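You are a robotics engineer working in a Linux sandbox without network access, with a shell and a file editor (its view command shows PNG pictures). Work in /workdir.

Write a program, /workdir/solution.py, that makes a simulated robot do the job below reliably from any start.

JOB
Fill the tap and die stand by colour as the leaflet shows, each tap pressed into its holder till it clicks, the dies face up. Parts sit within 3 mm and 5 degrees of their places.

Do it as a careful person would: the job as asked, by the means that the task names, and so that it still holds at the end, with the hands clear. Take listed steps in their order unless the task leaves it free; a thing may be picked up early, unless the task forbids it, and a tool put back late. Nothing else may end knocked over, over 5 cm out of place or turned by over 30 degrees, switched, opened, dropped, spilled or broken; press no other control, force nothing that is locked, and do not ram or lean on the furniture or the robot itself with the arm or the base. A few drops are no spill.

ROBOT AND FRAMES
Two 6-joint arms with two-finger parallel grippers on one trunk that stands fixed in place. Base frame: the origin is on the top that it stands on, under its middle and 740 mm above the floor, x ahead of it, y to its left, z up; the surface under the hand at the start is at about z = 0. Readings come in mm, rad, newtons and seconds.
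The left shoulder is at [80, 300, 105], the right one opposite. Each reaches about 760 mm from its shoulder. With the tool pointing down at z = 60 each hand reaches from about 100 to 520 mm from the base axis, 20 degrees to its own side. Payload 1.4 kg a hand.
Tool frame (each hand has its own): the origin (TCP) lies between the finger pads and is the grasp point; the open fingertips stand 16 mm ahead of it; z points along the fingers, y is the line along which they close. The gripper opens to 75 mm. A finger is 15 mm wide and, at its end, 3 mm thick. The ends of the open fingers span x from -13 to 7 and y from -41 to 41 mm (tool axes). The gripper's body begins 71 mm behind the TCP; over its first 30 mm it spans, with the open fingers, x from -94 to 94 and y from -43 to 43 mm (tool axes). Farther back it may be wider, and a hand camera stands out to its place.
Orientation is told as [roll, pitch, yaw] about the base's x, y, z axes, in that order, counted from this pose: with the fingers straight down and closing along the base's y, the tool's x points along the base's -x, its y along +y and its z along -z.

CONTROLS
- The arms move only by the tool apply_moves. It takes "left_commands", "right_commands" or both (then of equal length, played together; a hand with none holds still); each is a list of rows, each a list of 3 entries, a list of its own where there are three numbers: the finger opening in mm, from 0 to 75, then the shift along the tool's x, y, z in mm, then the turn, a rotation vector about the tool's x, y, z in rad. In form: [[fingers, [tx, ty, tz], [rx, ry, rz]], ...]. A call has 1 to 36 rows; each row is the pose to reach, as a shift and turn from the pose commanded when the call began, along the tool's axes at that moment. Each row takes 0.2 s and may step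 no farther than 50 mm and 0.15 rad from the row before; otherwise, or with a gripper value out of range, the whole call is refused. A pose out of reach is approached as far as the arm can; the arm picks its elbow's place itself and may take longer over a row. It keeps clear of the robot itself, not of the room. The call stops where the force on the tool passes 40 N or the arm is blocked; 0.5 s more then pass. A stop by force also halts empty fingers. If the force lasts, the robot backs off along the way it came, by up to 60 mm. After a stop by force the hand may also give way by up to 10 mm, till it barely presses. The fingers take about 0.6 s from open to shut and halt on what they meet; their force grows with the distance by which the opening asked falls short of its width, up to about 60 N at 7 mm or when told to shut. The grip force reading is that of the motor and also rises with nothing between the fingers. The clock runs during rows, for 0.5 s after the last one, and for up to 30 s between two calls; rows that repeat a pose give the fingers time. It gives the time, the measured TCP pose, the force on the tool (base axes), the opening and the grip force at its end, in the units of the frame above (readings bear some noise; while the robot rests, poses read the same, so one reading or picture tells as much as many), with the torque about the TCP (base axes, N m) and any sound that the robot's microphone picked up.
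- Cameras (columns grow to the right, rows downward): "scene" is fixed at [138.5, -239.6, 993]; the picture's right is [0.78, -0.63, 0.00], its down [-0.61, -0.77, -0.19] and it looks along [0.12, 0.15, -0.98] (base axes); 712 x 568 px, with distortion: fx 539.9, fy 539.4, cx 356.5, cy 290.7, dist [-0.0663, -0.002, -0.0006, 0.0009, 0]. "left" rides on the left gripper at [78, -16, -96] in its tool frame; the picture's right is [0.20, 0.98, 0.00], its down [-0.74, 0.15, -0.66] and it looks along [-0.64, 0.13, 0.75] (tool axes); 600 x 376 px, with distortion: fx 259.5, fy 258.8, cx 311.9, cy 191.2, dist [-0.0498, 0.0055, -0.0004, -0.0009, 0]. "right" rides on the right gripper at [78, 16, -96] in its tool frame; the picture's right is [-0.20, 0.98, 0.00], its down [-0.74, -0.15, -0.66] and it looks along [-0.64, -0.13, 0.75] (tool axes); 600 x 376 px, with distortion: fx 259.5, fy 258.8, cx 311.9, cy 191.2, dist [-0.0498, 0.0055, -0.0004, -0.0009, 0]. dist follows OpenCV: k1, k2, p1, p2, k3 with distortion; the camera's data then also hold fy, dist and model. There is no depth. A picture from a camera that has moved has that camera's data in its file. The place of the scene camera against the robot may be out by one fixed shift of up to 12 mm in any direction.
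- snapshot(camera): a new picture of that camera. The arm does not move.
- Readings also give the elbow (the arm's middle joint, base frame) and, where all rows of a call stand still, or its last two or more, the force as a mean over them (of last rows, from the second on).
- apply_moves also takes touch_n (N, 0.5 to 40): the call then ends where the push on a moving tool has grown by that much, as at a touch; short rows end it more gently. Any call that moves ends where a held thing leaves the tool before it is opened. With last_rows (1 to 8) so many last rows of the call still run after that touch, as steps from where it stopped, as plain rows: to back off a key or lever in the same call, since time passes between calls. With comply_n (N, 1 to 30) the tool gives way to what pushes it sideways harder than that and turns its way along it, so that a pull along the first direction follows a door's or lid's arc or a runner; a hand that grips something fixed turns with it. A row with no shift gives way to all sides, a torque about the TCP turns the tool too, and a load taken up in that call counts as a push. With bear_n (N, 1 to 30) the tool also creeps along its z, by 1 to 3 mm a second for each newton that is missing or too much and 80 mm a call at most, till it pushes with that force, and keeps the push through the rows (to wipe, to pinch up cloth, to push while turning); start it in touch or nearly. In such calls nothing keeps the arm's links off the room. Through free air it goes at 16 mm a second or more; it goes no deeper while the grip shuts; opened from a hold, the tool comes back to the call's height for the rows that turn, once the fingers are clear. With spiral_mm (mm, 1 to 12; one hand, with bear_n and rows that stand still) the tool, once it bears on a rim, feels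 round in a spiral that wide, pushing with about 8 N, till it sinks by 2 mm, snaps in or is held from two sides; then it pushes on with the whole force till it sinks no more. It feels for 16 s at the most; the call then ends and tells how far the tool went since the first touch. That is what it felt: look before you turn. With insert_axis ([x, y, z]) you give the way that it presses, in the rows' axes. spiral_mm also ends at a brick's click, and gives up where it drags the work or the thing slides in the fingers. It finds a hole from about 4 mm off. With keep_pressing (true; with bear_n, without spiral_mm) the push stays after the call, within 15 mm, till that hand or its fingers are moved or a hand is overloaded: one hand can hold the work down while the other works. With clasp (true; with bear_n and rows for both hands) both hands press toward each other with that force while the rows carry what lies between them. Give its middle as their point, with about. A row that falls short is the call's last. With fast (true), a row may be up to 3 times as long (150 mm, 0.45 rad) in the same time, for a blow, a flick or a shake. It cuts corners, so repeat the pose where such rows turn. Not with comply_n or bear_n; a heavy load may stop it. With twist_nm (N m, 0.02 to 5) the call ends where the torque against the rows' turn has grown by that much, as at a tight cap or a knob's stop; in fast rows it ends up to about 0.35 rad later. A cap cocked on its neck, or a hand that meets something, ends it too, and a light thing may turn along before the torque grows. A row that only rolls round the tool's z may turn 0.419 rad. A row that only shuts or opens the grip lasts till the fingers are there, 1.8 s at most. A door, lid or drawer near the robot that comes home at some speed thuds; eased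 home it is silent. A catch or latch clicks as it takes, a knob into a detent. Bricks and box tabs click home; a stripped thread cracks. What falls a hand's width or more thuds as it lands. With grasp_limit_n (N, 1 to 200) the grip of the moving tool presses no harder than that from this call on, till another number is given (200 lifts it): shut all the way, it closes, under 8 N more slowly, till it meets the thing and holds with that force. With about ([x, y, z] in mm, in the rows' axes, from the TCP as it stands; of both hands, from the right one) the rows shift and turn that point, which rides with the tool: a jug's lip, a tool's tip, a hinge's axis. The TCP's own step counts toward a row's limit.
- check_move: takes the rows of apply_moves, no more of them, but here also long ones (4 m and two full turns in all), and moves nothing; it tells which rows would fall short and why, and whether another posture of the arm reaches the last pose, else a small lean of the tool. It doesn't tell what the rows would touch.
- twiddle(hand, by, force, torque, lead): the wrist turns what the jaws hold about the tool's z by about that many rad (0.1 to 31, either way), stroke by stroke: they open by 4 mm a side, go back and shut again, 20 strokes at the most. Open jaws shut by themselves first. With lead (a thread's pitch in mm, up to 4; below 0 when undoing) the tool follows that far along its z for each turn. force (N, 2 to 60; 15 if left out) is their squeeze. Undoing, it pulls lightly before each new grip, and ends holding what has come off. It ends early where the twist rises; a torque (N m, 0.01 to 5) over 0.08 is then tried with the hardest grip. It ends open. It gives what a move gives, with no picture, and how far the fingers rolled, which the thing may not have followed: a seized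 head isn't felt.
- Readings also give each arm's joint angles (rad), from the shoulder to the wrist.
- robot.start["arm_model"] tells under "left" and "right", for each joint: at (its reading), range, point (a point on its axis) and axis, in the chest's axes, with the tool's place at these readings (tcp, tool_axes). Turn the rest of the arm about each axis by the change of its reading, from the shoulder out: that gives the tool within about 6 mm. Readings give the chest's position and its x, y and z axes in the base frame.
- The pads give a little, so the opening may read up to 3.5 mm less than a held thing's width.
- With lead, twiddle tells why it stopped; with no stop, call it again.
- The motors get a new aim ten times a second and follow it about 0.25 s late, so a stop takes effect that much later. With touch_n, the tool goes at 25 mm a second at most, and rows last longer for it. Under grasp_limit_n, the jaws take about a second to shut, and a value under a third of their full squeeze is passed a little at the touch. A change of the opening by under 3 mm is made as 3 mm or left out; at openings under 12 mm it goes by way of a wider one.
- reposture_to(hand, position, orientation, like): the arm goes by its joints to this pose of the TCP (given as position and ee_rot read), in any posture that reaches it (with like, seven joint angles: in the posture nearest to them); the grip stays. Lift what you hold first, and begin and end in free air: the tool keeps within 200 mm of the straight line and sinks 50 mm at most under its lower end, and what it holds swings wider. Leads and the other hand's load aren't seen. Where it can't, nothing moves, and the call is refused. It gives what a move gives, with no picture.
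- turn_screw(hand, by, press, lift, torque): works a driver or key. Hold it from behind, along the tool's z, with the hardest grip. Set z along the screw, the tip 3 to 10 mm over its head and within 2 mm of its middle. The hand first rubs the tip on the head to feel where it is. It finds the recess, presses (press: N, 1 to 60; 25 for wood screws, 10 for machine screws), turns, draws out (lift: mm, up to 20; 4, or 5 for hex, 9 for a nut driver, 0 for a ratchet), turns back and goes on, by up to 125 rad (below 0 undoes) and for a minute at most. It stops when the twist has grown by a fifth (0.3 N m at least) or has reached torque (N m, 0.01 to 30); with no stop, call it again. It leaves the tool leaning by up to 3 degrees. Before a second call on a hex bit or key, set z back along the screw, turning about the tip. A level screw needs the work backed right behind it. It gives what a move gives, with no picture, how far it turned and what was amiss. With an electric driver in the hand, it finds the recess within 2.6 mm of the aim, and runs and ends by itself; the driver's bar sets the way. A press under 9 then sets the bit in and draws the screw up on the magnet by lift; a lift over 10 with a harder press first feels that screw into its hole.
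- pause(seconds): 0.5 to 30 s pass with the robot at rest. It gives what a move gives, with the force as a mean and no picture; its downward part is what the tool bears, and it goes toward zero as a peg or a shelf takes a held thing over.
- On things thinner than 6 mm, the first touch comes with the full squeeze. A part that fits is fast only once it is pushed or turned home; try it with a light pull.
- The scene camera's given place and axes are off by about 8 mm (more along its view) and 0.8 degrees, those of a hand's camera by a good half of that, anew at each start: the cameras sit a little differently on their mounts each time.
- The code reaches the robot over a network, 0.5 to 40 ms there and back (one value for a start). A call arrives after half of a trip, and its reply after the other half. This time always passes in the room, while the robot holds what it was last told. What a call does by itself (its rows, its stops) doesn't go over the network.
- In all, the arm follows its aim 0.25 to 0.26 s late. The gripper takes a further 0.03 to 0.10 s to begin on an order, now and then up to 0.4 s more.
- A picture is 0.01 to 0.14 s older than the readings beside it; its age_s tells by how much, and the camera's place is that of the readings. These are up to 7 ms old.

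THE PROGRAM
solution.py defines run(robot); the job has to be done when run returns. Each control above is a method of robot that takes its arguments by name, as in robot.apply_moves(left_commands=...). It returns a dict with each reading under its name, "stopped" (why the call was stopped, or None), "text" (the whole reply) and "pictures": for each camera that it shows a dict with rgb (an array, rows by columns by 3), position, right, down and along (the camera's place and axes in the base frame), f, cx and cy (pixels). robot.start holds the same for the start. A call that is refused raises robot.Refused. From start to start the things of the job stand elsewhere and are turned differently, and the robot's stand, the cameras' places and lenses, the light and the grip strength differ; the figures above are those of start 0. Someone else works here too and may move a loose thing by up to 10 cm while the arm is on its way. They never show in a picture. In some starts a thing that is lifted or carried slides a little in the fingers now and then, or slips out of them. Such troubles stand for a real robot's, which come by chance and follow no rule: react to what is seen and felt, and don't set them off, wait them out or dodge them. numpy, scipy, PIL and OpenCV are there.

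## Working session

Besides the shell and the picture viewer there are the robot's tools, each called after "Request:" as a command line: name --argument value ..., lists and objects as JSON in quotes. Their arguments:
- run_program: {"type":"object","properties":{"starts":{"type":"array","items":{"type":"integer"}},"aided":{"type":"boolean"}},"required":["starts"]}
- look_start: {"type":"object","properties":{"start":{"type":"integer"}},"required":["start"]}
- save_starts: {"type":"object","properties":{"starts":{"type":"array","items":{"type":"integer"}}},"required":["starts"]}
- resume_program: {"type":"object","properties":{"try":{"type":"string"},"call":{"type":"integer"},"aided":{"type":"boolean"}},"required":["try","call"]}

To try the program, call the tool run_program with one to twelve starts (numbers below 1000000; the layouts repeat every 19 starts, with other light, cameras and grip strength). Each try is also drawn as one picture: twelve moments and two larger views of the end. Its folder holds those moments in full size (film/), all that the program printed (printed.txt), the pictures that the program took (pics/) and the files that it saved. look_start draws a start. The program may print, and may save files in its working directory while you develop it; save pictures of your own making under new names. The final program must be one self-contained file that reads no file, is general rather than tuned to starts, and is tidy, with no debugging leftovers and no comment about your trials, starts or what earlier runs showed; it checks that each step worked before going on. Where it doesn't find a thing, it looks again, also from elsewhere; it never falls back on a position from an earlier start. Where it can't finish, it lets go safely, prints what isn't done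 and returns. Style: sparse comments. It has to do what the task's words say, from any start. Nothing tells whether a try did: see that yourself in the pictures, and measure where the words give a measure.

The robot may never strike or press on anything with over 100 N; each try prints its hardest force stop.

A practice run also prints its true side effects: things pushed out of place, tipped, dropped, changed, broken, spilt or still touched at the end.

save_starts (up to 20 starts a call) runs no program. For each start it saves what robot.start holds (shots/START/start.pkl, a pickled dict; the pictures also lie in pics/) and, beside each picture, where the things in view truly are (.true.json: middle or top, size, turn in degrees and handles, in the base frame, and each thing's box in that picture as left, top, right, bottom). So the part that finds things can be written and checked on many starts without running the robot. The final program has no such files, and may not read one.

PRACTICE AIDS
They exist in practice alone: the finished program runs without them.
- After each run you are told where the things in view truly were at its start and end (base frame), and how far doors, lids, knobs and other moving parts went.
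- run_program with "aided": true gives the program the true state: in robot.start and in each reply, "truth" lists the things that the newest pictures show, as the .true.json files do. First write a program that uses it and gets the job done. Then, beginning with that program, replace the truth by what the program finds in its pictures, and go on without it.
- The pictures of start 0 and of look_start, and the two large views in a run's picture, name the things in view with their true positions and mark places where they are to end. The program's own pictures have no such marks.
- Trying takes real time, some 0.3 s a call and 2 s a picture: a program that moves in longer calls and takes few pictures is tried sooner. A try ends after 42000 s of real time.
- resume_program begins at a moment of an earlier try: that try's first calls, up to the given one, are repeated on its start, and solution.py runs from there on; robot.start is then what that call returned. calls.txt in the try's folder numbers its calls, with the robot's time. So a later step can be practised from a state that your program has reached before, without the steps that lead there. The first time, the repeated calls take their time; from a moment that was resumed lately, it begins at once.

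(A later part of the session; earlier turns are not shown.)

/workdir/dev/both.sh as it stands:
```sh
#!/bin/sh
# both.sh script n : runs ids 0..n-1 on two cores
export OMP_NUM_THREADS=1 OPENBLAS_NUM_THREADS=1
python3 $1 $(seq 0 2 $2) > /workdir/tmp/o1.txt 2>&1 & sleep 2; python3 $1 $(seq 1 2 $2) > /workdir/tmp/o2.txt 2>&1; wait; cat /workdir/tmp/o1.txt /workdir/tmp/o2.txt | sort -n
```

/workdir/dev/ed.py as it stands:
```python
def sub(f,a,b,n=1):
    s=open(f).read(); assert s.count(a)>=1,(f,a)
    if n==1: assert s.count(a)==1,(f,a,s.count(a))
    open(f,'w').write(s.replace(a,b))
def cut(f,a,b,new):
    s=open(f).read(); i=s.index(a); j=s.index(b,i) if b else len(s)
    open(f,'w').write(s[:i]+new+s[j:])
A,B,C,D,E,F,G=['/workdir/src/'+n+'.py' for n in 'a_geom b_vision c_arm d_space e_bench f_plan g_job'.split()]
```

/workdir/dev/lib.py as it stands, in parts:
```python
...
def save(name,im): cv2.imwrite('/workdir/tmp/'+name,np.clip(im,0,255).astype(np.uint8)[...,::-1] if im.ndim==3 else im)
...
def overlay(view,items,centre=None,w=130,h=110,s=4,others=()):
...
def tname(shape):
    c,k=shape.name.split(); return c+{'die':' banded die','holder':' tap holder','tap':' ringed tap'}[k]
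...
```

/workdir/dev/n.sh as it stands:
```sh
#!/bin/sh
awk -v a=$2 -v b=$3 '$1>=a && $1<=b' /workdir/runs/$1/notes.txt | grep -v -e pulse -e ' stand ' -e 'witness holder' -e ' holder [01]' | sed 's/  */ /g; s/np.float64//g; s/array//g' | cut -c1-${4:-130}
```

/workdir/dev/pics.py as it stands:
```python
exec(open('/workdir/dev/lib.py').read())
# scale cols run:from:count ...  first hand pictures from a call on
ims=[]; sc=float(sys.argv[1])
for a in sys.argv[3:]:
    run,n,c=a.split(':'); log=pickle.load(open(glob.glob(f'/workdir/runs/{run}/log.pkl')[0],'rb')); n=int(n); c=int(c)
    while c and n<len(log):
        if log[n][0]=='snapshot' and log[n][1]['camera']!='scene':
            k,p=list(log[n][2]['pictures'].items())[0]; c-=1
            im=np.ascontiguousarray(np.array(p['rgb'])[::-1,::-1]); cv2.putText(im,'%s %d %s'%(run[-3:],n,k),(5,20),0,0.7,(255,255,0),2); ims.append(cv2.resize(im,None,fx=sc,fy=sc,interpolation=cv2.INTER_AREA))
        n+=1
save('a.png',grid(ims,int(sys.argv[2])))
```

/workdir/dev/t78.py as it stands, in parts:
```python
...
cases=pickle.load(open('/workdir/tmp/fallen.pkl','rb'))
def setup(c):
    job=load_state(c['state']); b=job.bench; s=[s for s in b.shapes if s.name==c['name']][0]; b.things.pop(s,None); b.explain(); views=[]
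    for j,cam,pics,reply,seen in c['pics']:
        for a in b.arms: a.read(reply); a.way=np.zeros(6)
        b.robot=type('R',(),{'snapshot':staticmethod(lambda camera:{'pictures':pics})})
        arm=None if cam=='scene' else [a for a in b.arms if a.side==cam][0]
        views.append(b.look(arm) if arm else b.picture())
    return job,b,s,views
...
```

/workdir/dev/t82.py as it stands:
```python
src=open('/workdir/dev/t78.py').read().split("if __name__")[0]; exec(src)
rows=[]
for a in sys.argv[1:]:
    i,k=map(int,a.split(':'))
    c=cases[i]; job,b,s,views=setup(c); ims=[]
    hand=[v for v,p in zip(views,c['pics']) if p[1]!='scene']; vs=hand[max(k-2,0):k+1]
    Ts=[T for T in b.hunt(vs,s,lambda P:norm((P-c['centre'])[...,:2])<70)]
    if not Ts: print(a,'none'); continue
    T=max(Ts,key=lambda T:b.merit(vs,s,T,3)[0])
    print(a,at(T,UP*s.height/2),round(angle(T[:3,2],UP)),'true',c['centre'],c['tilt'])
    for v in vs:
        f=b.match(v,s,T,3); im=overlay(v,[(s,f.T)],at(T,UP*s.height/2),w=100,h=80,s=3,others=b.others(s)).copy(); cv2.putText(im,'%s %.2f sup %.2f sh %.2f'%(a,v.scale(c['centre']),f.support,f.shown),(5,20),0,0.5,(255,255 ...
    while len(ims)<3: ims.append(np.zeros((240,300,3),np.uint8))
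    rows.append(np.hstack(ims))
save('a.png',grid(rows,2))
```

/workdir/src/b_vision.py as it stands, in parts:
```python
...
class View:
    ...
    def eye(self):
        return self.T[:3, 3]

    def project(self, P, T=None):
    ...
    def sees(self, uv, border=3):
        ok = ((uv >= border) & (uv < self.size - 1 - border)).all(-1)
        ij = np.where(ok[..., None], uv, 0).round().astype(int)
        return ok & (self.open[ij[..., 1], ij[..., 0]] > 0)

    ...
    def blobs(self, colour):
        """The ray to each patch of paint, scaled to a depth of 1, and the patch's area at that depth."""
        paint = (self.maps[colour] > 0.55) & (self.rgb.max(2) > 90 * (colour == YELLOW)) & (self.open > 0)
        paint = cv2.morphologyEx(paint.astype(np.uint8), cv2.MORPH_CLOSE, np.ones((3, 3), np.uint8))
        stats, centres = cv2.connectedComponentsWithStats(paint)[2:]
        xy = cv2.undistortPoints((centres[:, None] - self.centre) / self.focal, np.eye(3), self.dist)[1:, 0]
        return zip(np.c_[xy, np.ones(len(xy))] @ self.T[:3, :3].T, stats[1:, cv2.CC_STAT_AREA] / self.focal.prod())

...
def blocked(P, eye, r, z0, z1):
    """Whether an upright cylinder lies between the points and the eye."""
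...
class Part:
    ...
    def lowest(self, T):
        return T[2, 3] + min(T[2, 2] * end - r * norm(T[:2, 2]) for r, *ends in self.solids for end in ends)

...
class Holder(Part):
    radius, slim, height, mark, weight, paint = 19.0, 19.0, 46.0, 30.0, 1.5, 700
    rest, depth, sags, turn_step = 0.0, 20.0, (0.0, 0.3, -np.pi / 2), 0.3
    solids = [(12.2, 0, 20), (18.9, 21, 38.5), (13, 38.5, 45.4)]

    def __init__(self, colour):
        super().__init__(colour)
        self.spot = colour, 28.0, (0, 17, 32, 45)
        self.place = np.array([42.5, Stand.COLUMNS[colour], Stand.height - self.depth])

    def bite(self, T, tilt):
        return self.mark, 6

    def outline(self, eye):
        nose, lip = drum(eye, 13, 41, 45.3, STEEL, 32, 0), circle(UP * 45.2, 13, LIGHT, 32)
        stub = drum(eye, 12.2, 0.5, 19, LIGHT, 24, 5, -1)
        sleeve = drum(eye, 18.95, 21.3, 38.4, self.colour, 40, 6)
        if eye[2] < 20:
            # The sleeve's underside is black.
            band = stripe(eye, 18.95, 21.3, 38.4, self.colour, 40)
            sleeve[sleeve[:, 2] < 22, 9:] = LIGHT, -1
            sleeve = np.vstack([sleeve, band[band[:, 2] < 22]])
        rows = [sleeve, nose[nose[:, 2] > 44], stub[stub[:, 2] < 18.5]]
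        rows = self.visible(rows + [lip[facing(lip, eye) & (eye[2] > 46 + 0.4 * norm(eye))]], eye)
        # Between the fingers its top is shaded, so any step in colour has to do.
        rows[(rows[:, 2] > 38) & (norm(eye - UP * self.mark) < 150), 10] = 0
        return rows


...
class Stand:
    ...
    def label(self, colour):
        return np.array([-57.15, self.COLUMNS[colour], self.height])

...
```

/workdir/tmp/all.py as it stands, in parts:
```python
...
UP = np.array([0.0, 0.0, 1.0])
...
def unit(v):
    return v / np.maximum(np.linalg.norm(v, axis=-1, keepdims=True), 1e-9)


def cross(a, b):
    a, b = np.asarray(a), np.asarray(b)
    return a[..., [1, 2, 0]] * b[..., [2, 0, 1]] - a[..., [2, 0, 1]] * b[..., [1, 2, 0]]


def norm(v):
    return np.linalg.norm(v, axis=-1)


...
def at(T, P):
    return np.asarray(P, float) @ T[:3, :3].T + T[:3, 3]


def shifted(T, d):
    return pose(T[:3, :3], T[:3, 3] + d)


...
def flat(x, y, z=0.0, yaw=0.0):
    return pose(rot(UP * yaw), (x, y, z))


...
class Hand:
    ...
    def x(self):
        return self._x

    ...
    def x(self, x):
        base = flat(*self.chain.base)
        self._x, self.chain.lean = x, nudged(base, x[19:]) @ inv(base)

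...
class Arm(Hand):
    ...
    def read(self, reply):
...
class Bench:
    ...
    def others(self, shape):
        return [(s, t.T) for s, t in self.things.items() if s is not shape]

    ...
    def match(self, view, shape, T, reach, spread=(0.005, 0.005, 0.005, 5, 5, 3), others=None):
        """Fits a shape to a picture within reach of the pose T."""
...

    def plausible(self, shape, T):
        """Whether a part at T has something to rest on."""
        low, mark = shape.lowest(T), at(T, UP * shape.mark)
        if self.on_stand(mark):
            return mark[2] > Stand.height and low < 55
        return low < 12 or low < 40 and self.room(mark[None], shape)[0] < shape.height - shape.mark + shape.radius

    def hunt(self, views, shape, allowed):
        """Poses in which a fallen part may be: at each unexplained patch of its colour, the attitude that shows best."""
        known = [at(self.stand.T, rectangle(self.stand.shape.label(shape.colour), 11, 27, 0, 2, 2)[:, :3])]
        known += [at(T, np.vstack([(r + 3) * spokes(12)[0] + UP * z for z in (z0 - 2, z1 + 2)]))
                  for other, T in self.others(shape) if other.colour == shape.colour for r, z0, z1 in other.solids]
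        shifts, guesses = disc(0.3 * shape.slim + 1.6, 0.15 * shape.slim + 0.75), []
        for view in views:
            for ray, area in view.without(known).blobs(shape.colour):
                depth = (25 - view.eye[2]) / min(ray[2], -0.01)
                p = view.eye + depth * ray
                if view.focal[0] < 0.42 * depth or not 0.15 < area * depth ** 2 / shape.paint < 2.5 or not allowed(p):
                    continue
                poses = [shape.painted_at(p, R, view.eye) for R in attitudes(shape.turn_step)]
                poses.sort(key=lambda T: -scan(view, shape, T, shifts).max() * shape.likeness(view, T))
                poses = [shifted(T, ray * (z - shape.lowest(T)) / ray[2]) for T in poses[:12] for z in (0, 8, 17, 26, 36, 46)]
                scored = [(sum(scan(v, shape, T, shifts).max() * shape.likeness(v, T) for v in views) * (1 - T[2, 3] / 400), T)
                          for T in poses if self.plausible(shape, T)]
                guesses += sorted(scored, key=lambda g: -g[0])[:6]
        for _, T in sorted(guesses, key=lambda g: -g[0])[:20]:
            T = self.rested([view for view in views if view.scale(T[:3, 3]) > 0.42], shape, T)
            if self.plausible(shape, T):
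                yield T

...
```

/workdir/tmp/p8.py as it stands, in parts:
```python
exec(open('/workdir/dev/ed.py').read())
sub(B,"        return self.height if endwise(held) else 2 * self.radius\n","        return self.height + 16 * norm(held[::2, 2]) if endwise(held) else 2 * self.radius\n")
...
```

Request:
run_program --starts '[400,403,311,321]' --aided true

```text
start 400: the program ran to its end; ended at 1582 s after 892 calls; force stops 0; side effects: none; picture: runs/032_start400/film.png
truly, at the start (base frame, mm): yellow tap holder middle [257.0, -346.0, 23.0], turned -69.0 degrees; yellow banded die middle [472.0, 208.0, 6.0], turned 40.0 degrees; red tap holder middle [416.0, -304.0, 23.0], turned 95.0 degrees; red banded die middle [298.0, 153.0, 7.0], turned -95.0 degrees; green tap holder middle [148.0, -312.0, 23.0], turned 107.0 degrees; green banded die middle [403.0, 138.0, 9.0], turned -86.0 degrees; blue tap holder middle [331.0, -356.0, 23.0], turned 104.0 degrees; blue banded die middle [31.0, 103.0, 11.0], turned 172.0 degrees; yellow ringed tap middle [310.0, 60.0, 49.0], turned -94.0 degrees; red ringed tap middle [180.0, 69.0, 54.0], turned -94.0 degrees; green ringed tap middle [374.0, 56.0, 61.0], turned -94.0 degrees; blue ringed tap middle [245.0, 64.0, 64.0], turned -94.0 degrees; knurled nut middle [307.0, 388.0, 86.0], turned -90.0 degrees; scrap tray middle [307.0, 261.0, 15.0], turned -90.0 degrees; chaser middle [331.0, 409.0, 45.0], turned -45.0 degrees; pipe guide middle [307.0, 433.0, 77.0], turned -90.0 degrees
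truly, at the end (base frame, mm): yellow tap holder middle [357.0, -50.0, 29.0], turned 13.0 degrees; yellow banded die middle [297.0, -50.0, 27.0], turned -158.0 degrees; red tap holder middle [357.0, -115.0, 29.0], turned 151.0 degrees; red banded die middle [297.0, -115.0, 29.0], turned -125.0 degrees; green tap holder middle [357.0, -182.0, 29.0], turned 108.0 degrees; green banded die middle [297.0, -182.0, 31.0], turned -149.0 degrees; blue tap holder middle [357.0, -254.0, 29.0], turned -116.0 degrees; blue banded die middle [297.0, -254.0, 33.0], turned 170.0 degrees; yellow ringed tap middle [357.0, -50.0, 72.0], turned -135.0 degrees; red ringed tap middle [357.0, -115.0, 77.0], turned -148.0 degrees; green ringed tap middle [357.0, -182.0, 84.0], turned -39.0 degrees; blue ringed tap middle [357.0, -254.0, 87.0], turned -146.0 degrees; knurled nut middle [307.0, 388.0, 86.0], turned -90.0 degrees; pipe guide middle [307.0, 433.0, 77.0], turned -90.0 degrees; die head cover middle [307.0, 433.0, 71.0], turned -90.0 degrees; chaser middle [331.0, 409.0, 45.0], turned -45.0 degrees
All dies, holders and taps are in place.
real time 1763

start 403: the program ran to its end; ended at 3698 s after 1602 calls; force stops 0; side effects: none; picture: runs/032_start403/film.png
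truly, at the start (base frame, mm): yellow tap holder middle [348.0, -346.0, 23.0], turned 85.0 degrees; yellow banded die middle [475.0, 206.0, 6.0], turned -50.0 degrees; red tap holder middle [584.0, -370.0, 23.0], turned 114.0 degrees; red banded die middle [252.0, 82.0, 7.0], turned -82.0 degrees; green tap holder middle [192.0, -276.0, 23.0], turned -133.0 degrees; green banded die middle [419.0, 140.0, 9.0], turned -90.0 degrees; blue tap holder middle [275.0, -386.0, 23.0], turned -150.0 degrees; blue banded die middle [175.0, -10.0, 11.0], turned -58.0 degrees; yellow ringed tap middle [448.0, 65.0, 49.0], turned -94.0 degrees; red ringed tap middle [318.0, 74.0, 54.0], turned -94.0 degrees; green ringed tap middle [513.0, 61.0, 61.0], turned -94.0 degrees; blue ringed tap middle [383.0, 70.0, 64.0], turned -94.0 degrees; knurled nut middle [357.0, 388.0, 86.0], turned -90.0 degrees; scrap tray middle [357.0, 261.0, 15.0], turned -90.0 degrees; chaser middle [381.0, 409.0, 45.0], turned -45.0 degrees; chaser middle [333.0, 409.0, 45.0], turned -135.0 degrees
truly, at the end (base frame, mm): yellow tap holder middle [407.0, -50.0, 29.0], turned -34.0 degrees; yellow banded die middle [353.0, 61.0, 33.0], turned -109.0 degrees; red tap holder middle [407.0, -115.0, 29.0], turned 163.0 degrees; red banded die middle [347.0, -115.0, 29.0], turned -7.0 degrees; green tap holder middle [407.0, -182.0, 29.0], turned 68.0 degrees; green banded die middle [347.0, -182.0, 31.0], turned -90.0 degrees; blue tap holder middle [407.0, -254.0, 29.0], turned -70.0 degrees; blue banded die middle [347.0, -254.0, 33.0], turned 145.0 degrees; yellow ringed tap middle [407.0, -50.0, 72.0], turned -109.0 degrees; red ringed tap middle [407.0, -115.0, 77.0], turned -132.0 degrees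; green ringed tap middle [407.0, -182.0, 84.0], turned -103.0 degrees; blue ringed tap middle [407.0, -254.0, 87.0], turned -111.0 degrees; knurled nut middle [357.0, 388.0, 86.0], turned -90.0 degrees; pipe guide middle [357.0, 433.0, 77.0], turned -90.0 degrees; die head cover middle [357.0, 433.0, 71.0], turned -90.0 degrees; chaser middle [381.0, 409.0, 45.0], turned -45.0 degrees
Not done: yellow die (the arm was stopped)
real time 4050

start 311: the program ran to its end; ended at 1230 s after 725 calls; force stops 0; side effects: none; picture: runs/032_start311/film.png
truly, at the start (base frame, mm): yellow tap holder middle [323.0, -386.0, 23.0], turned -74.0 degrees; yellow banded die middle [341.0, 188.0, 6.0], turned -76.0 degrees; red tap holder middle [399.0, -154.0, 23.0], turned 154.0 degrees; red banded die middle [267.0, 127.0, 7.0], turned 98.0 degrees; green tap holder middle [183.0, -362.0, 23.0], turned 143.0 degrees; green banded die middle [447.0, 117.0, 9.0], turned -125.0 degrees; blue tap holder middle [372.0, -238.0, 23.0], turned -161.0 degrees; blue banded die middle [8.0, 100.0, 11.0], turned 53.0 degrees; yellow ringed tap middle [302.0, 56.0, 49.0], turned -90.0 degrees; red ringed tap middle [172.0, 56.0, 54.0], turned -90.0 degrees; green ringed tap middle [367.0, 56.0, 61.0], turned -90.0 degrees; blue ringed tap middle [237.0, 56.0, 64.0], turned -90.0 degrees; knurled nut middle [257.0, 388.0, 86.0], turned -90.0 degrees; chaser middle [281.0, 409.0, 45.0], turned -45.0 degrees; scrap tray middle [257.0, 261.0, 15.0], turned -90.0 degrees; die head leaflet middle [566.0, 378.0, 133.0], turned -90.0 degrees
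truly, at the end (base frame, mm): yellow tap holder middle [307.0, -50.0, 29.0], turned 124.0 degrees; red tap holder middle [307.0, -115.0, 29.0], turned -180.0 degrees; red banded die middle [247.0, -115.0, 29.0], turned -48.0 degrees; green tap holder middle [307.0, -182.0, 29.0], turned -165.0 degrees; green banded die middle [247.0, -182.0, 31.0], turned 177.0 degrees; blue tap holder middle [307.0, -254.0, 29.0], turned -147.0 degrees; blue banded die middle [247.0, -254.0, 33.0], turned 81.0 degrees; yellow ringed tap middle [307.0, -50.0, 72.0], turned -108.0 degrees; red ringed tap middle [307.0, -115.0, 77.0], turned -138.0 degrees; green ringed tap middle [307.0, -182.0, 84.0], turned -115.0 degrees; blue ringed tap middle [307.0, -254.0, 87.0], turned -144.0 degrees; knurled nut middle [257.0, 388.0, 86.0], turned -90.0 degrees; pipe guide middle [257.0, 433.0, 77.0], turned -90.0 degrees; die head cover middle [257.0, 433.0, 71.0], turned -90.0 degrees; chaser middle [281.0, 409.0, 45.0], turned -45.0 degrees; scrap tray middle [257.0, 261.0, 15.0], turned -90.0 degrees
All dies, holders and taps are in place.
real time 1391

start 321: the program ran to its end; ended at 1212 s after 664 calls; force stops 0; side effects: none; picture: runs/032_start321/film.png
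truly, at the start (base frame, mm): yellow tap holder middle [344.0, -419.0, 23.0], turned -1.0 degrees; yellow banded die middle [663.0, 6.0, 6.0], turned -27.0 degrees; red tap holder middle [493.0, -341.0, 23.0], turned 150.0 degrees; red banded die middle [346.0, 85.0, 7.0], turned -70.0 degrees; green tap holder middle [207.0, -247.0, 23.0], turned 82.0 degrees; green banded die middle [540.0, 35.0, 9.0], turned -71.0 degrees; blue tap holder middle [486.0, -436.0, 23.0], turned 61.0 degrees; blue banded die middle [154.0, 183.0, 11.0], turned 77.0 degrees; yellow ringed tap middle [321.0, 1.0, 49.0], turned -83.0 degrees; red ringed tap middle [192.0, -16.0, 54.0], turned -83.0 degrees; green ringed tap middle [385.0, 9.0, 61.0], turned -83.0 degrees; blue ringed tap middle [256.0, -8.0, 64.0], turned -83.0 degrees; knurled nut middle [357.0, 338.0, 86.0], turned -90.0 degrees; pipe guide middle [357.0, 383.0, 77.0], turned -90.0 degrees; die head cover middle [357.0, 383.0, 71.0], turned -90.0 degrees; chaser middle [381.0, 407.0, 45.0], turned 45.0 degrees
truly, at the end (base frame, mm): yellow tap holder middle [407.0, -100.0, 29.0], turned 168.0 degrees; yellow banded die middle [347.0, -100.0, 27.0], turned -28.0 degrees; red tap holder middle [407.0, -165.0, 29.0], turned 30.0 degrees; red banded die middle [347.0, -165.0, 29.0], turned -62.0 degrees; green tap holder middle [407.0, -232.0, 29.0], turned 109.0 degrees; green banded die middle [347.0, -233.0, 31.0], turned -138.0 degrees; blue tap holder middle [407.0, -303.0, 29.0], turned 135.0 degrees; blue banded die middle [347.0, -304.0, 33.0], turned 16.0 degrees; yellow ringed tap middle [407.0, -100.0, 72.0], turned -90.0 degrees; red ringed tap middle [407.0, -165.0, 77.0], turned -156.0 degrees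; green ringed tap middle [424.0, -125.0, 34.0], turned -81.0 degrees; blue ringed tap middle [407.0, -303.0, 87.0], turned -141.0 degrees; knurled nut middle [357.0, 338.0, 86.0], turned -90.0 degrees; die head cover middle [357.0, 383.0, 71.0], turned -90.0 degrees; scrap tray middle [357.0, 211.0, 15.0], turned -90.0 degrees; draining block middle [289.0, -3.0, 14.0], turned -83.0 degrees
Not done: green tap (the arm was stopped)
real time 1310
```

```bash
cd /workdir && python3 dev/drops.py 032 900; grep -h FACE runs/032*/notes.txt | tr -s ' ' | tr '\n' ';'
```

```text
== 032_start311
  red die: 73:l19/-10 c10.9>237,-114,22 DROP@85 T(320,41,34 t0) F105(312,41,34 t2) 119:l-1/20 c23.6>237,-114,22 T(247,-115,29 t0)
  green die: 152:l-37/27 c10.2>105,-105,0 DROP@164 T(483,47,9 t0) F172(475,45,9 t0) 178:l-67/44 c11.7>120,-120,0 198:r71/0 c2.5>236,-181,22 T(247,-182,31 t0)
  green holder: 320:r31/0 c3.5>297,-182,6 DROP@331 T(406,-378,19 t71) F337(395,-378,19 t73) 457:r103/-30 c52.3>131,-60,19 476:r-150/-42 c23.2>390,-30,0 !no clear way T(119,-75,19 t90) 478:r29/10 c41.4>405,-60,19 496:r-90/-42 c24.7>405,-90,0 516:r67/10 c4.3>297,-182,6 T(307,-182,29 t0)
  yellow holder: 363:r29/-10 c10.1>105,-75,0 DROP@375 T(353,-119,19 t90) F388(343,-119,19 t90) 388:r-2/0 c42.1>390,-60,19 405:r-90/-42 c19.9>390,-90,0 426:r8/10 c2.0>298,-50,6 T(307,-50,29 t0)
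  blue tap: 665:r64/20 c2.8>297,-254,28 DROP@679 T(394,-65,59 t0) F687(386,-65,59 t0) 687:r35/20 c2.8>297,-254,28 T(307,-254,87 t0)
== 032_start321
  green die: 66:l-29/27 c9.1>195,-120,0 DROP@81 T(181,-77,9 t0) F90(172,-77,9 t0) 98:r87/32 c9.6>195,90,0 115:r59/10 c3.3>340,-232,22 T(347,-233,31 t0)
  yellow die: 182:l-38/48 c35.4>240,90,0 DROP@198 T(258,93,6 t0) F206(250,93,6 t0) 212:r16/10 c4.8>340,-100,22 T(347,-100,27 t0)
  yellow holder: 232:r24/0 c4.0>400,-100,6 DROP@243 T(510,-303,18 t72) F251(503,-302,19 t73) 352:r-10/32 c14.8>195,-120,0 !part is not where it w T(492,-308,19 t90) 354:r-14/32 c14.2>195,-120,0 378:r8/10 c2.5>400,-99,6 T(407,-100,29 t0)
  red holder: 251:r78/10 c5.2>400,-164,6 DROP@263 T(586,-376,19 t90) F273(579,-376,19 t90) 405:r-37/40 c35.2>195,-90,19 434:r-90/-42 c19.2>195,-120,0 SLIP T(207,-205,19 t90) F452(202,-206,19 t90) 454:r-29/0 c34.8>195,-90,19 473:r-90/-42 c19.1>195,-120,0 492:r18/10 c3.9>400,-164,6 T(407,-165,29 t0)
  green tap: 591:r44/20 c2.8>400,-231,28 DROP@604 T(424,-125,34 t85) F617(417,-124,34 t89)
== 032_start400
  yellow die: 42:l-96/10 c6.6>302,-53,22 DROP@55 T(315,-99,32 t180) F69(319,-101,32 t180) T(321,-85,32 t180) 233:r45/48 c74.4>84,-120,15 !part is not where it w 243:r46/48 c69.5>84,-120,15 !no clear way T(322,-85,50 t179) !no clear way T(323,-83,66 t179) !no clear way T(324,-83,66 t179) 265:r0/10 c52.8>84,-120,15 !part is not where it w T(106,-124,6 t0) F275(110,-123,6 t0) 283:r62/0 c3.6>302,-53,22 T(297,-50,27 t0)
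  red die: 77:r85/27 c11.7>301,-118,22 DROP@88 T(297,-115,29 t0) F96(301,-117,33 t180) 102:r37/10 c5.9>301,-118,22
  yellow holder: 314:r-13/10 c2.6>362,-54,6 DROP@325 T(363,-178,41 t84) F333(366,-183,41 t84) 388:r28/44 c14.9>120,-75,0 417:r64/10 c3.3>362,-54,6 T(357,-50,29 t0)
  blue holder: 365:r-12/10 c2.9>359,-258,6 DROP@378 T(507,-250,23 t180) F386(510,-257,22 t180) 481:r-30/36 c94.2>150,-75,45 505:l-62/48 c68.5>131,-90,19 !part is not where it w T(141,-43,25 t132) F517(147,-44,25 t132) 518:r153/27 c34.9>180,-90,19 538:r-90/-42 c17.6>135,-75,0 SLIP T(214,-74,19 t90) F557(220,-76,19 t90) T(215,-74,19 t90) 559:r24/36 c40.1>105,-34,19 579:r-59/-42 c16.3>165,-90,0 598:r64/0 c1.6>359,-258,6 T(357,-254,29 t0)
  green tap: 708:r47/20 c3.6>360,-186,28 DROP@724 T(446,-121,9 t88) F732(450,-129,19 t77) 773:r-63/0 c67.3>46,-80,7 794:r-30/-37 c46.8>360,-186,28 837:r20/20 c2.9>360,-186,28 !part has turned in fin T(358,-182,114 t4) T(357,-182,84 t0)
== 032_start403
  yellow die: 42:l10/20 c6.0>333,-53,22 DROP@62 T(353,61,33 t0)
  red die: 218:r148/0 c5.7>333,-118,22 DROP@230 464:r34/20 c61.5>120,-30,14 F238(230,-24,7 t0) T(132,-30,7 t180) 487:l16/-37 c51.3>180,37,19 507:r89/48 c23.9>120,-30,0 T(126,-27,7 t0) 537:r54/0 c3.4>334,-118,22 T(347,-115,29 t0)
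  yellow holder: 562:r25/10 c2.6>394,-52,6 DROP@574 T(585,-296,19 t90) F584(571,-301,19 t90) 711:r-4/32 c30.0>210,71,19 734:r59/48 c15.4>135,-60,0 752:r74/10 c1.9>394,-52,6 T(407,-50,29 t0)
  green holder: 639:r-25/0 c3.2>394,-184,6 DROP@650 T(456,-220,25 t132) F663(442,-223,27 t131) 780:r28/0 c52.1>195,-75,19 !part is not where it w F796(442,-223,26 t131) 796:r28/10 c91.3>195,15,19 !part is not where it w F812(442,-223,26 t131) 812:r28/0 c106.4>195,-75,19 !part is not where it w F828(443,-223,26 t131) 828:r28/0 c144.1>195,-75,19 !part is not where it w F844(442,-223,26 t132) 844:r28/10 c164.6>195,15,19 !part is not where it w F860(442,-223,26 t132) 860:r28/0 c199.7>195,-75,19 !part is not where it w F876(442,-223,26 t131) 876:r29/10 c214.3>195,15,19 !part is not where it w F892(442,-223,26 t132) 892:r28/0 c253.1>195,-75,19 !part is not where it w F908(442,-223,26 t131) 908:r28/10 c260.5>195,15,19 !part is not where it w F924(442,-223,26 t132) 924:r28/0 c304.5>195,-75,19 !part is not where it w F940(442,-223,26 t131) 940:r28/10 c312.0>195,15,19 !part is not where it w F956(442,-223,26 t132
  blue tap: 1163:r49/20 c5.5>394,-257,28 DROP@1174 T(456,-174,59 t0) F1182(444,-176,59 t0) 1182:r-6/20 c3.2>394,-257,28 T(407,-254,87 t0)
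 111 FACE red die None; 119 FACE red die None; 152 FACE red die 0.244; 178 FACE green die 0.187; 96 FACE green die 0.386; 212 FACE yellow die 0.059; 75 FACE yellow die 0.005; 102 FACE red die 0.241; 231 FACE yellow die 0.005; 241 FACE yellow die 0.004; 281 FACE yellow die 0.215; 244 FACE red die 0.004; 464 FACE red die 0.004; 487 FACE red die 0.024; 537 FACE red die 0.272;
```

```bash
cd /workdir && export OMP_NUM_THREADS=1 OPENBLAS_NUM_THREADS=1 && sh dev/n.sh 032_start403 62 85 120; sh dev/n.sh 032_start403 780 800 100; sh dev/n.sh 032_start403 960 1100 100 | grep -v locate | tail -22; python3 dev/pics.py 0.75 4 032_start403:63:6 032_start403:781:1 032_start403:797:1
```

```text
 62 DROP yellow die 19 24
 62 REMARK test drop []
 62 SNAG the arm was stopped
 62 TRUE yellow banded die [353.0, 61.0, 33.0] tilt 0 [27.0, 38.0]
 65 locate [(-0.05, ([324., 38., 24.]), 75), (-0.05, ([329., 50., 15.]), 90), (-0.06, ([323., 51., 16.]), 75)]
 69 locate [(0.21, ([286., -53., 35.]), 121), (0.2, ([282., -53., 34.]), 106), (0.19, ([286., -52., 35.]), 59)]
 76 locate []
 78 locate [(0.22, ([288., -56., 30.]), 58), (0.18, ([289., -56., 30.]), 122), (0.11, ([291., -44., 36.]), 85)]
 84 locate []
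 780 green holder right (yaw 28 tilt 0) 52.1 [195. -75. 18.9]
 782 spot 0.48 31 [-0.9 -0.1 -1.1]
 782 SNAG the part is not where it was
 782 TRUE green tap holder [456.0, -220.0, 25.0] tilt 132 [-7.0, 56.0]
 784 locate []
 786 locate [(0.05, ([ 443., -223., 25.]), 132), (0.01, ([ 442., -223., 25.]), 127), (-0.0, ([ 442.,
 788 locate [(-0.03, ([ 443., -223., 25.]), 132), (-0.07, ([ 443., -223., 25.]), 126), (-0.08, ([ 44
 790 locate [(0.2, ([ 443., -223., 25.]), 132), (0.19, ([ 443., -223., 25.]), 131), (0.18, ([ 443., 
 796 locate [(0.43, ([ 442., -223., 26.]), 131), (0.43, ([ 442., -223., 26.]), 132), (0.42, ([ 442.,
 796 found [ 442.3 -222.8 26.5] 131
 796 TRUE green tap holder [456.0, -220.0, 25.0] tilt 132 [-7.0, 56.0]
 796 green holder right (yaw 28 tilt 10) 91.3 [195. 15. 18.9]
 798 spot 0.34 23 [-0.9 -0.4 -0.8]
 798 SNAG the part is not where it was
 798 TRUE green tap holder [456.0, -220.0, 25.0] tilt 132 [-7.0, 56.0]
 800 locate []
1073 witness tap 0.5 21 [ 1.3 -1.1 -0.8] 0.6
1073 ERR [-0.7 0.1 7. ]
1073 miss [-5.3 0.8 0. ] 0.51 tilt 1.0
1079 in hand 0.84 35 [ 0.7 -0.3 -0.8] [ 2.8 8.2 -0.8]
1080 witness tap 0.95 40 [-1.2 0.8 1.7] 0.7
1080 ERR [0.4 0.4 0.6]
1080 miss [0.9 0.9 0. ] -1.88 tilt 0.3
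1081 lower -5 [ 2. -5.5 1.3]
1082 lower -9 [ 4.6 -8.7 -1.8]
1083 lower -12 [ 5.3 -9.7 -1.8]
1084 nudge [ 4.9 -10.3 -2.1]
1085 REMARK None ['left hand out of reach, approached as far as the arm can: row 1 (row 1: joint 4 a
1085 SNAG the arm was stopped
1085 TRUE yellow ringed tap [413.0, -58.0, 96.0] tilt 1 [52.0, 140.0]
1089 in hand 0.9 38 [ 0.7 0.3 -0.9] [-3.8 9.7 1.4]
1090 witness tap 0.88 37 [ 0.9 -0.8 -0.9] 0.5
1090 ERR [-0.7 0.2 1.4]
1090 miss [ 1.9 -0.9 0. ] 5.88 tilt 1.9
1097 in hand 0.88 37 [ 1. -0.2 -1. ] [ 0.6 11.2 -0. ]
1098 witness tap 0.89 38 [ 0.8 -0.8 -0.6] 0.7
1098 ERR [-0.2 -0.1 1.2]
1098 miss [-0.7 -0.4 0. ] 0.75 tilt 0.7
```

View /workdir/tmp/a.png

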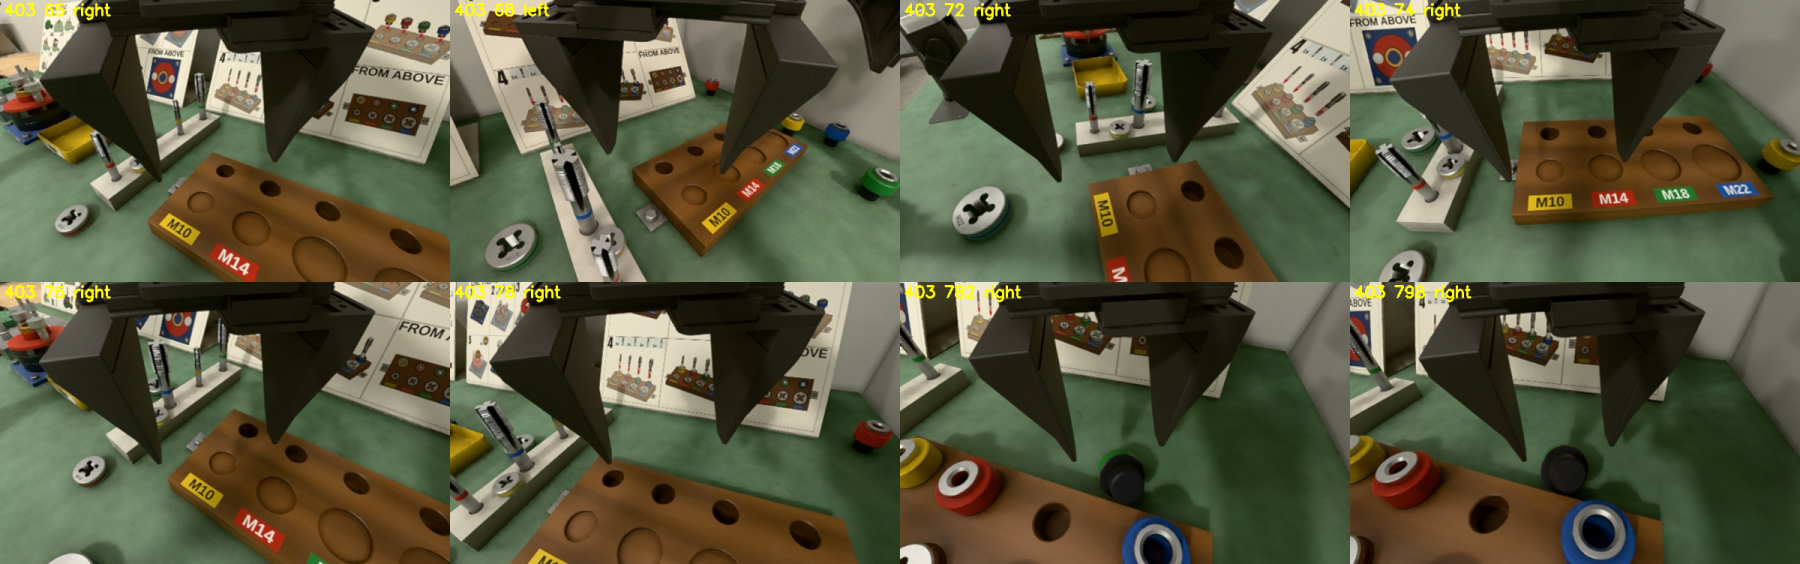

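```bash
cd /workdir && export OMP_NUM_THREADS=1 OPENBLAS_NUM_THREADS=1 && cat > tmp/p9.py <<'E'
exec(open('/workdir/dev/ed.py').read())
sub(B,'''            sleeve = np.vstack([sleeve, band[band[:, 2] < 22]])
''','''            sleeve = np.vstack([sleeve, band[band[:, 2] < 22]])
            stub = stub[~blocked(stub[:, :3], 2 * stub[:, :3] - eye, *self.solids[1])]
''')
sub(B,"(0.0, 0.3, -np.pi / 2), 0.3","(0.0, 0.3, -0.73, -np.pi / 2), 0.3")
E
python3 tmp/p9.py; python3 dev/t77.py 030 032 | tail -20; python3 dev/t78.py $(seq 21 2 40) > tmp/o1.txt & sleep 2; python3 dev/t78.py $(seq 22 2 40) > tmp/o2.txt; wait; cat tmp/o1.txt tmp/o2.txt | sort -n
```

```text
21 032_start311 red die [320.0, 41.0, 34.0] 0 LRSLLLLLL
22 032_start311 green die [483.0, 47.0, 9.0] 0 LLLLLLL
23 032_start311 green holder [406.0, -378.0, 19.0] 71 RR
24 032_start311 yellow holder [353.0, -119.0, 19.0] 90 RLSRRR
25 032_start311 blue tap [394.0, -65.0, 59.0] 0 RRRR
26 032_start321 green die [181.0, -77.0, 9.0] 0 RRRRRRR
27 032_start321 yellow die [258.0, 93.0, 6.0] 0 LLLLLLL
28 032_start321 yellow holder [510.0, -303.0, 18.0] 72 RRRR
29 032_start321 red holder [586.0, -376.0, 19.0] 90 RSRRR
30 032_start321 green tap [424.0, -125.0, 34.0] 85 RLSRRR
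31 032_start400 yellow die [315.0, -99.0, 32.0] 180 RLSRRRRRR
32 032_start400 red die [297.0, -115.0, 29.0] 0 RRRRRRR
33 032_start400 yellow holder [363.0, -178.0, 41.0] 84 RRRR
34 032_start400 blue holder [507.0, -250.0, 23.0] 180 RRRR
35 032_start400 green tap [446.0, -121.0, 9.0] 88 RRRR
36 032_start403 yellow die [353.0, 61.0, 33.0] 0 RLSRRRRRR
no truth 032_start403 red die
37 032_start403 yellow holder [585.0, -296.0, 19.0] 90 RSRRR
38 032_start403 green holder [456.0, -220.0, 25.0] 132 RLSRRR
39 032_start403 blue tap [456.0, -174.0, 59.0] 0 RRRR
21 311 red die [320.  41.  34.] 0 | (0.04 t55 z-14) X0.17 X0.19 (0.11 t70 z-10) (0.12 t50 z-11) (0.10 t128 z-11) | 10s
22 311 green die [483.  47.   9.] 0 | 0.45 0.99 1.34 1.38 1.12 1.20 | 12s
23 311 green holder [ 406. -378.   19.] 71 | 0.22 0.63 | 2s
24 311 yellow holder [ 353. -119.   19.] 90 | 0.07 0.37 0.75 0.69 0.94 | 12s
25 311 blue tap [394. -65.  59.] 0 | 0.35 0.72 1.08 1.10 | 13s
26 321 green die [181. -77.   9.] 0 | 0.40 1.06 1.70 1.96 1.87 1.85 | 16s
27 321 yellow die [258.  93.   6.] 0 | 0.45 1.04 1.63 1.80 1.87 1.89 | 8s
28 321 yellow holder [ 510. -303.   18.] 72 | 0.23 0.58 1.04 1.14 | 8s
29 321 red holder [ 586. -376.   19.] 90 | 0.25 0.69 1.11 1.35 | 10s
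30 321 green tap [ 424. -125.   34.] 85 | X0.05 0.29 0.26 0.55 0.63 | 22s
31 400 yellow die [315. -99.  32.] 180 | X0.02 1.12 1.12 1.24 1.50 1.57 | 8s
32 400 red die [ 297. -115.   29.] 0 | 0.31 0.68 1.10 1.22 1.24 1.24 | 11s
33 400 yellow holder [ 363. -178.   41.] 84 | 0.51 1.00 1.44 1.35 | 12s
34 400 blue holder [ 507. -250.   23.] 180 | 0.28 0.71 1.07 1.19 | 8s
35 400 green tap [ 446. -121.    9.] 88 | (0.15 t0 z52) X0.27 0.44 0.73 | 14s
36 403 yellow die [353.  61.  33.] 0 | (-0.04 t59 z-17) X0.26 X0.22 X0.31 (0.28 t50 z-17) X0.01 | 15s
37 403 yellow holder [ 585. -296.   19.] 90 | 0.31 0.79 1.11 1.39 | 12s
38 403 green holder [ 456. -220.   25.] 132 | 0.19 0.40 0.35 0.43 0.57 | 10s
39 403 blue tap [ 456. -174.   59.] 0 | 0.35 0.56 0.92 0.88 | 20sTraceback (most recent call last):
  File "/workdir/dev/t78.py", line 13, in <module>
    c=cases[i]; job,b,s,views=setup(c); row=[]; t=time.time()
      ~~~~~^^^
IndexError: list index out of range
```

```bash
cd /workdir && export OMP_NUM_THREADS=1 OPENBLAS_NUM_THREADS=1 && cat > dev/t88.py <<'E'
src=open('/workdir/dev/t78.py').read().split("if __name__")[0]; exec(src)
rows=[]
for a in sys.argv[1:]:
    i=int(a)
    c=cases[i]; job,b,s,views=setup(c); ims=[]
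    off=np.mean([at(t.T,UP*o.height/2)-np.array(x['centre']) for o,t in b.things.items() for x in c['all'] if x['name']==tname(o) and isinstance(o,Tap)],0)*(1,1,0)
    T=flat(*(c['centre']+off)[:2],27)
    for v in [v for v,p in zip(views,c['pics']) if p[1]!='scene' and v.sees(v.project(c['centre']+off))][:6]:
        f=b.match(v,s,T,8); im=overlay(v,[(s,f.T)],at(T,UP*s.height/2),w=100,h=80,s=3,others=b.others(s)).copy()
        bl=[round(ar*((25-v.eye[2])/r[2])**2/s.paint,2) for r,ar in v.blobs(s.colour) if norm(cross(unit(r),at(T,UP*5)-v.eye))<25]
        cv2.putText(im,'%s sup %.2f sh %.2f %s'%(a,f.support,f.shown,np.array(bl)),(5,20),0,0.5,(255,0,0),2); ims.append(im)
    while len(ims)<6: ims.append(np.zeros((240,300,3),np.uint8))
    rows.append(np.hstack(ims))
save('a.png',np.vstack(rows))
E
python3 dev/t88.py 21 36; python3 dev/t82.py 21:2 >/dev/null; python3 dev/t88.py 21 36
```

```text
(no output)
```

View /workdir/tmp/a.png

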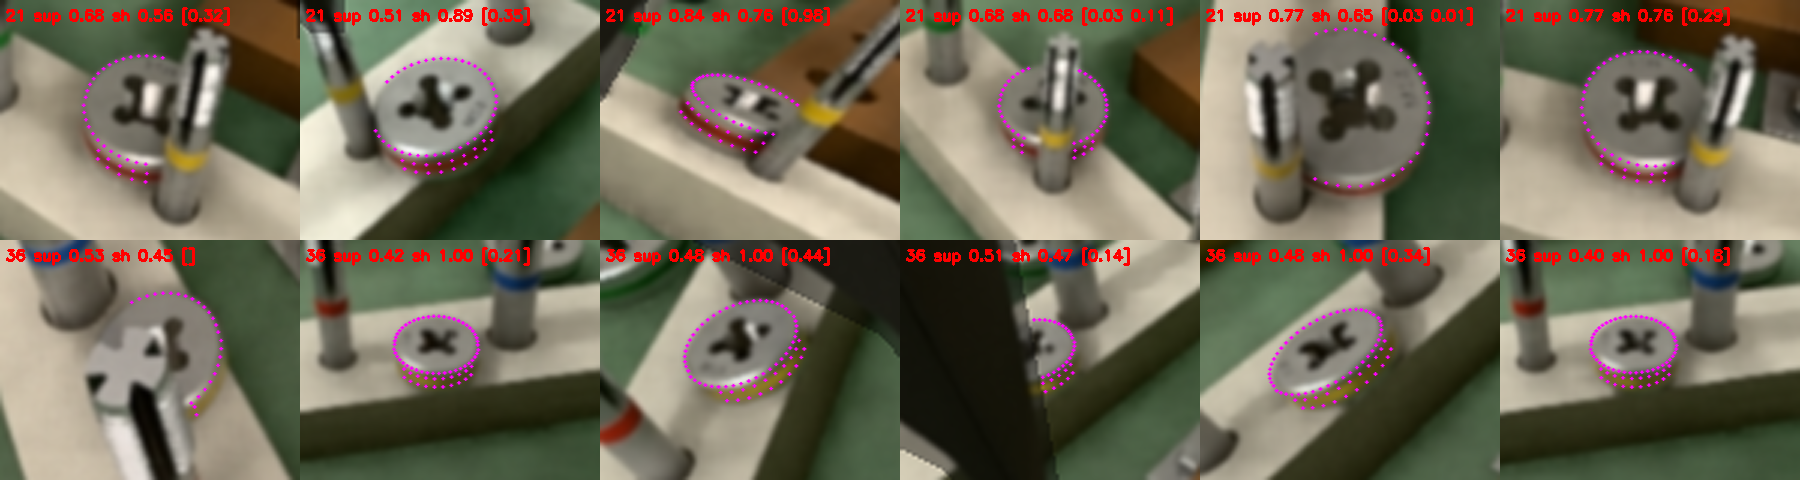

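```bash
cd /workdir && export OMP_NUM_THREADS=1 OPENBLAS_NUM_THREADS=1 && cat > tmp/p10.py <<'E'
exec(open('/workdir/dev/ed.py').read())
cut(E,"    def plausible(","    def hunt(",'''    def plausible(self, shape, T):
        """Whether a part at T is clear of the known things, and has something to rest on."""
        low, room = shape.lowest(T), self.room(at(T, [UP * shape.mark]), shape)[0]
        return room > 1 and (low < 12 or low < 50 and room < shape.height - shape.mark + shape.radius)

''')
sub(E,"label(shape.colour), 11, 27, 0, 2, 2)","label(shape.colour), 15, 31, 0, 2, 2)")
sub(E,'''                poses = [shifted(T, ray * (z - shape.lowest(T)) / ray[2]) for T in poses[:12] for z in (0, 8, 17, 26, 36, 46)]
''','''                poses = [shifted(T, ray * (z - shape.lowest(T)) / ray[2]) for T in poses[:12] for z in (0, 8, 17, 26.5, 36, 46)]
''')
E
python3 tmp/p10.py; sh dev/both.sh dev/t78.py 39 | cut -c1-150
```

```text
0 404 red die [312. 147.   7.] 0 | 0.51 1.09 1.71 1.66 | 2s
1 404 green die [376.  20.  15.] 18 | 0.24 0.68 0.92 0.78 0.80 X0.00 | 10s
2 404 red holder [ 484. -417.   19.] 90 | 0.52 0.51 (0.23 t93 z21) 0.26 0.26 0.25 | 14s
3 404 blue holder [ 417. -323.   19.] 71 | 0.35 0.75 1.22 1.32 1.34 0.60 | 21s
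4 404 yellow tap [413.  15.  44.] 0 | (0.33 t29 z-3) 0.35 0.37 X0.41 X0.47 0.17 | 17s
5 404 green tap [ 449. -154.   27.] 68 | 0.21 0.41 0.42 0.45 0.89 0.99 | 18s
6 405 red die [ 327. -106.    7.] 0 | 0.45 1.01 1.67 1.84 | 2s
7 405 yellow die [ 505. -109.   15.] 90 | 0.31 0.59 0.31 X0.11 0.15 0.43 | 8s
8 405 red holder [ 398. -361.   40.] 41 | 0.50 1.00 1.55 1.60 | 13s
9 405 blue holder [ 400. -591.   19.] 90 | 0.37 0.72 1.03 1.14 | 9s
10 405 yellow tap [ 358. -340.   31.] 90 | X0.30 X0.13 X0.13 (0.12 t50 z26) X0.25 0.62 | 20s
11 405 green tap [ 382. -321.   34.] 88 | X0.00 X0.00 X0.00 (0.06 t56 z39) 0.40 0.32 | 6s
12 406 yellow die [345.   8.   6.] 0 | 0.27 0.68 1.24 1.17 | 5s
13 406 red die [303.  13.   7.] 180 | 0.23 0.62 0.95 1.07 | 0s
14 406 yellow holder [359. -62.  19.] 90 | 0.26 0.55 0.52 0.43 0.60 0.54 | 18s
15 406 red holder [ 298. -111.   40.] 41 | 0.37 0.78 0.89 1.01 1.29 | 18s
16 407 green die [ 451. -266.    9.] 180 | 0.22 0.78 1.44 1.80 | 2s
17 407 blue die [281. 299.  27.] 149 | - X-0.01 X0.02 - - X-0.01 | 3s
18 407 yellow holder [ 358. -154.   45.] 90 | 0.27 0.68 0.68 0.44 0.47 X0.05 | 10s
19 407 red holder [ 507. -196.   23.] 180 | (0.24 t146 z2) 0.63 0.52 X0.32 X0.78 X0.77 | 12s
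20 407 blue tap [ 327. -235.   34.] 91 | 0.40 0.76 1.26 1.22 0.86 0.71 | 32s
21 311 red die [320.  41.  34.] 0 | (-0.00 t116 z3) X0.17 X0.19 (0.11 t70 z-10) (0.12 t50 z-11) (0.10 t128 z-11) | 10s
22 311 green die [483.  47.   9.] 0 | 0.45 0.99 1.34 1.38 1.12 1.20 | 12s
23 311 green holder [ 406. -378.   19.] 71 | 0.22 0.63 | 2s
24 311 yellow holder [ 353. -119.   19.] 90 | 0.07 0.37 0.75 0.69 0.94 | 12s
25 311 blue tap [394. -65.  59.] 0 | 0.35 0.72 1.08 1.10 | 14s
26 321 green die [181. -77.   9.] 0 | 0.40 1.06 1.70 1.96 1.87 1.85 | 16s
27 321 yellow die [258.  93.   6.] 0 | 0.45 1.04 1.63 1.80 1.87 1.89 | 6s
28 321 yellow holder [ 510. -303.   18.] 72 | 0.23 0.58 1.04 1.14 | 9s
29 321 red holder [ 586. -376.   19.] 90 | 0.25 0.69 1.11 1.35 | 10s
30 321 green tap [ 424. -125.   34.] 85 | X0.05 0.29 0.26 0.55 0.63 | 22s
31 400 yellow die [315. -99.  32.] 180 | X0.02 1.13 1.12 1.24 1.50 1.57 | 9s
32 400 red die [ 297. -115.   29.] 0 | 0.31 0.68 1.10 1.22 1.24 1.24 | 10s
33 400 yellow holder [ 363. -178.   41.] 84 | 0.51 1.00 1.44 1.37 | 12s
34 400 blue holder [ 507. -250.   23.] 180 | 0.28 0.71 1.07 1.19 | 8s
35 400 green tap [ 446. -121.    9.] 88 | (0.15 t0 z52) X0.18 0.44 0.73 | 15s
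36 403 yellow die [353.  61.  33.] 0 | (-0.01 t74 z-9) X0.28 X0.07 X0.31 X-0.01 X0.01 | 11s
37 403 yellow holder [ 585. -296.   19.] 90 | 0.31 0.79 1.11 1.39 | 12s
38 403 green holder [ 456. -220.   25.] 132 | 0.19 0.40 0.35 0.43 0.57 | 9s
39 403 blue tap [ 456. -174.   59.] 0 | 0.35 0.56 0.92 0.88 | 20s
```

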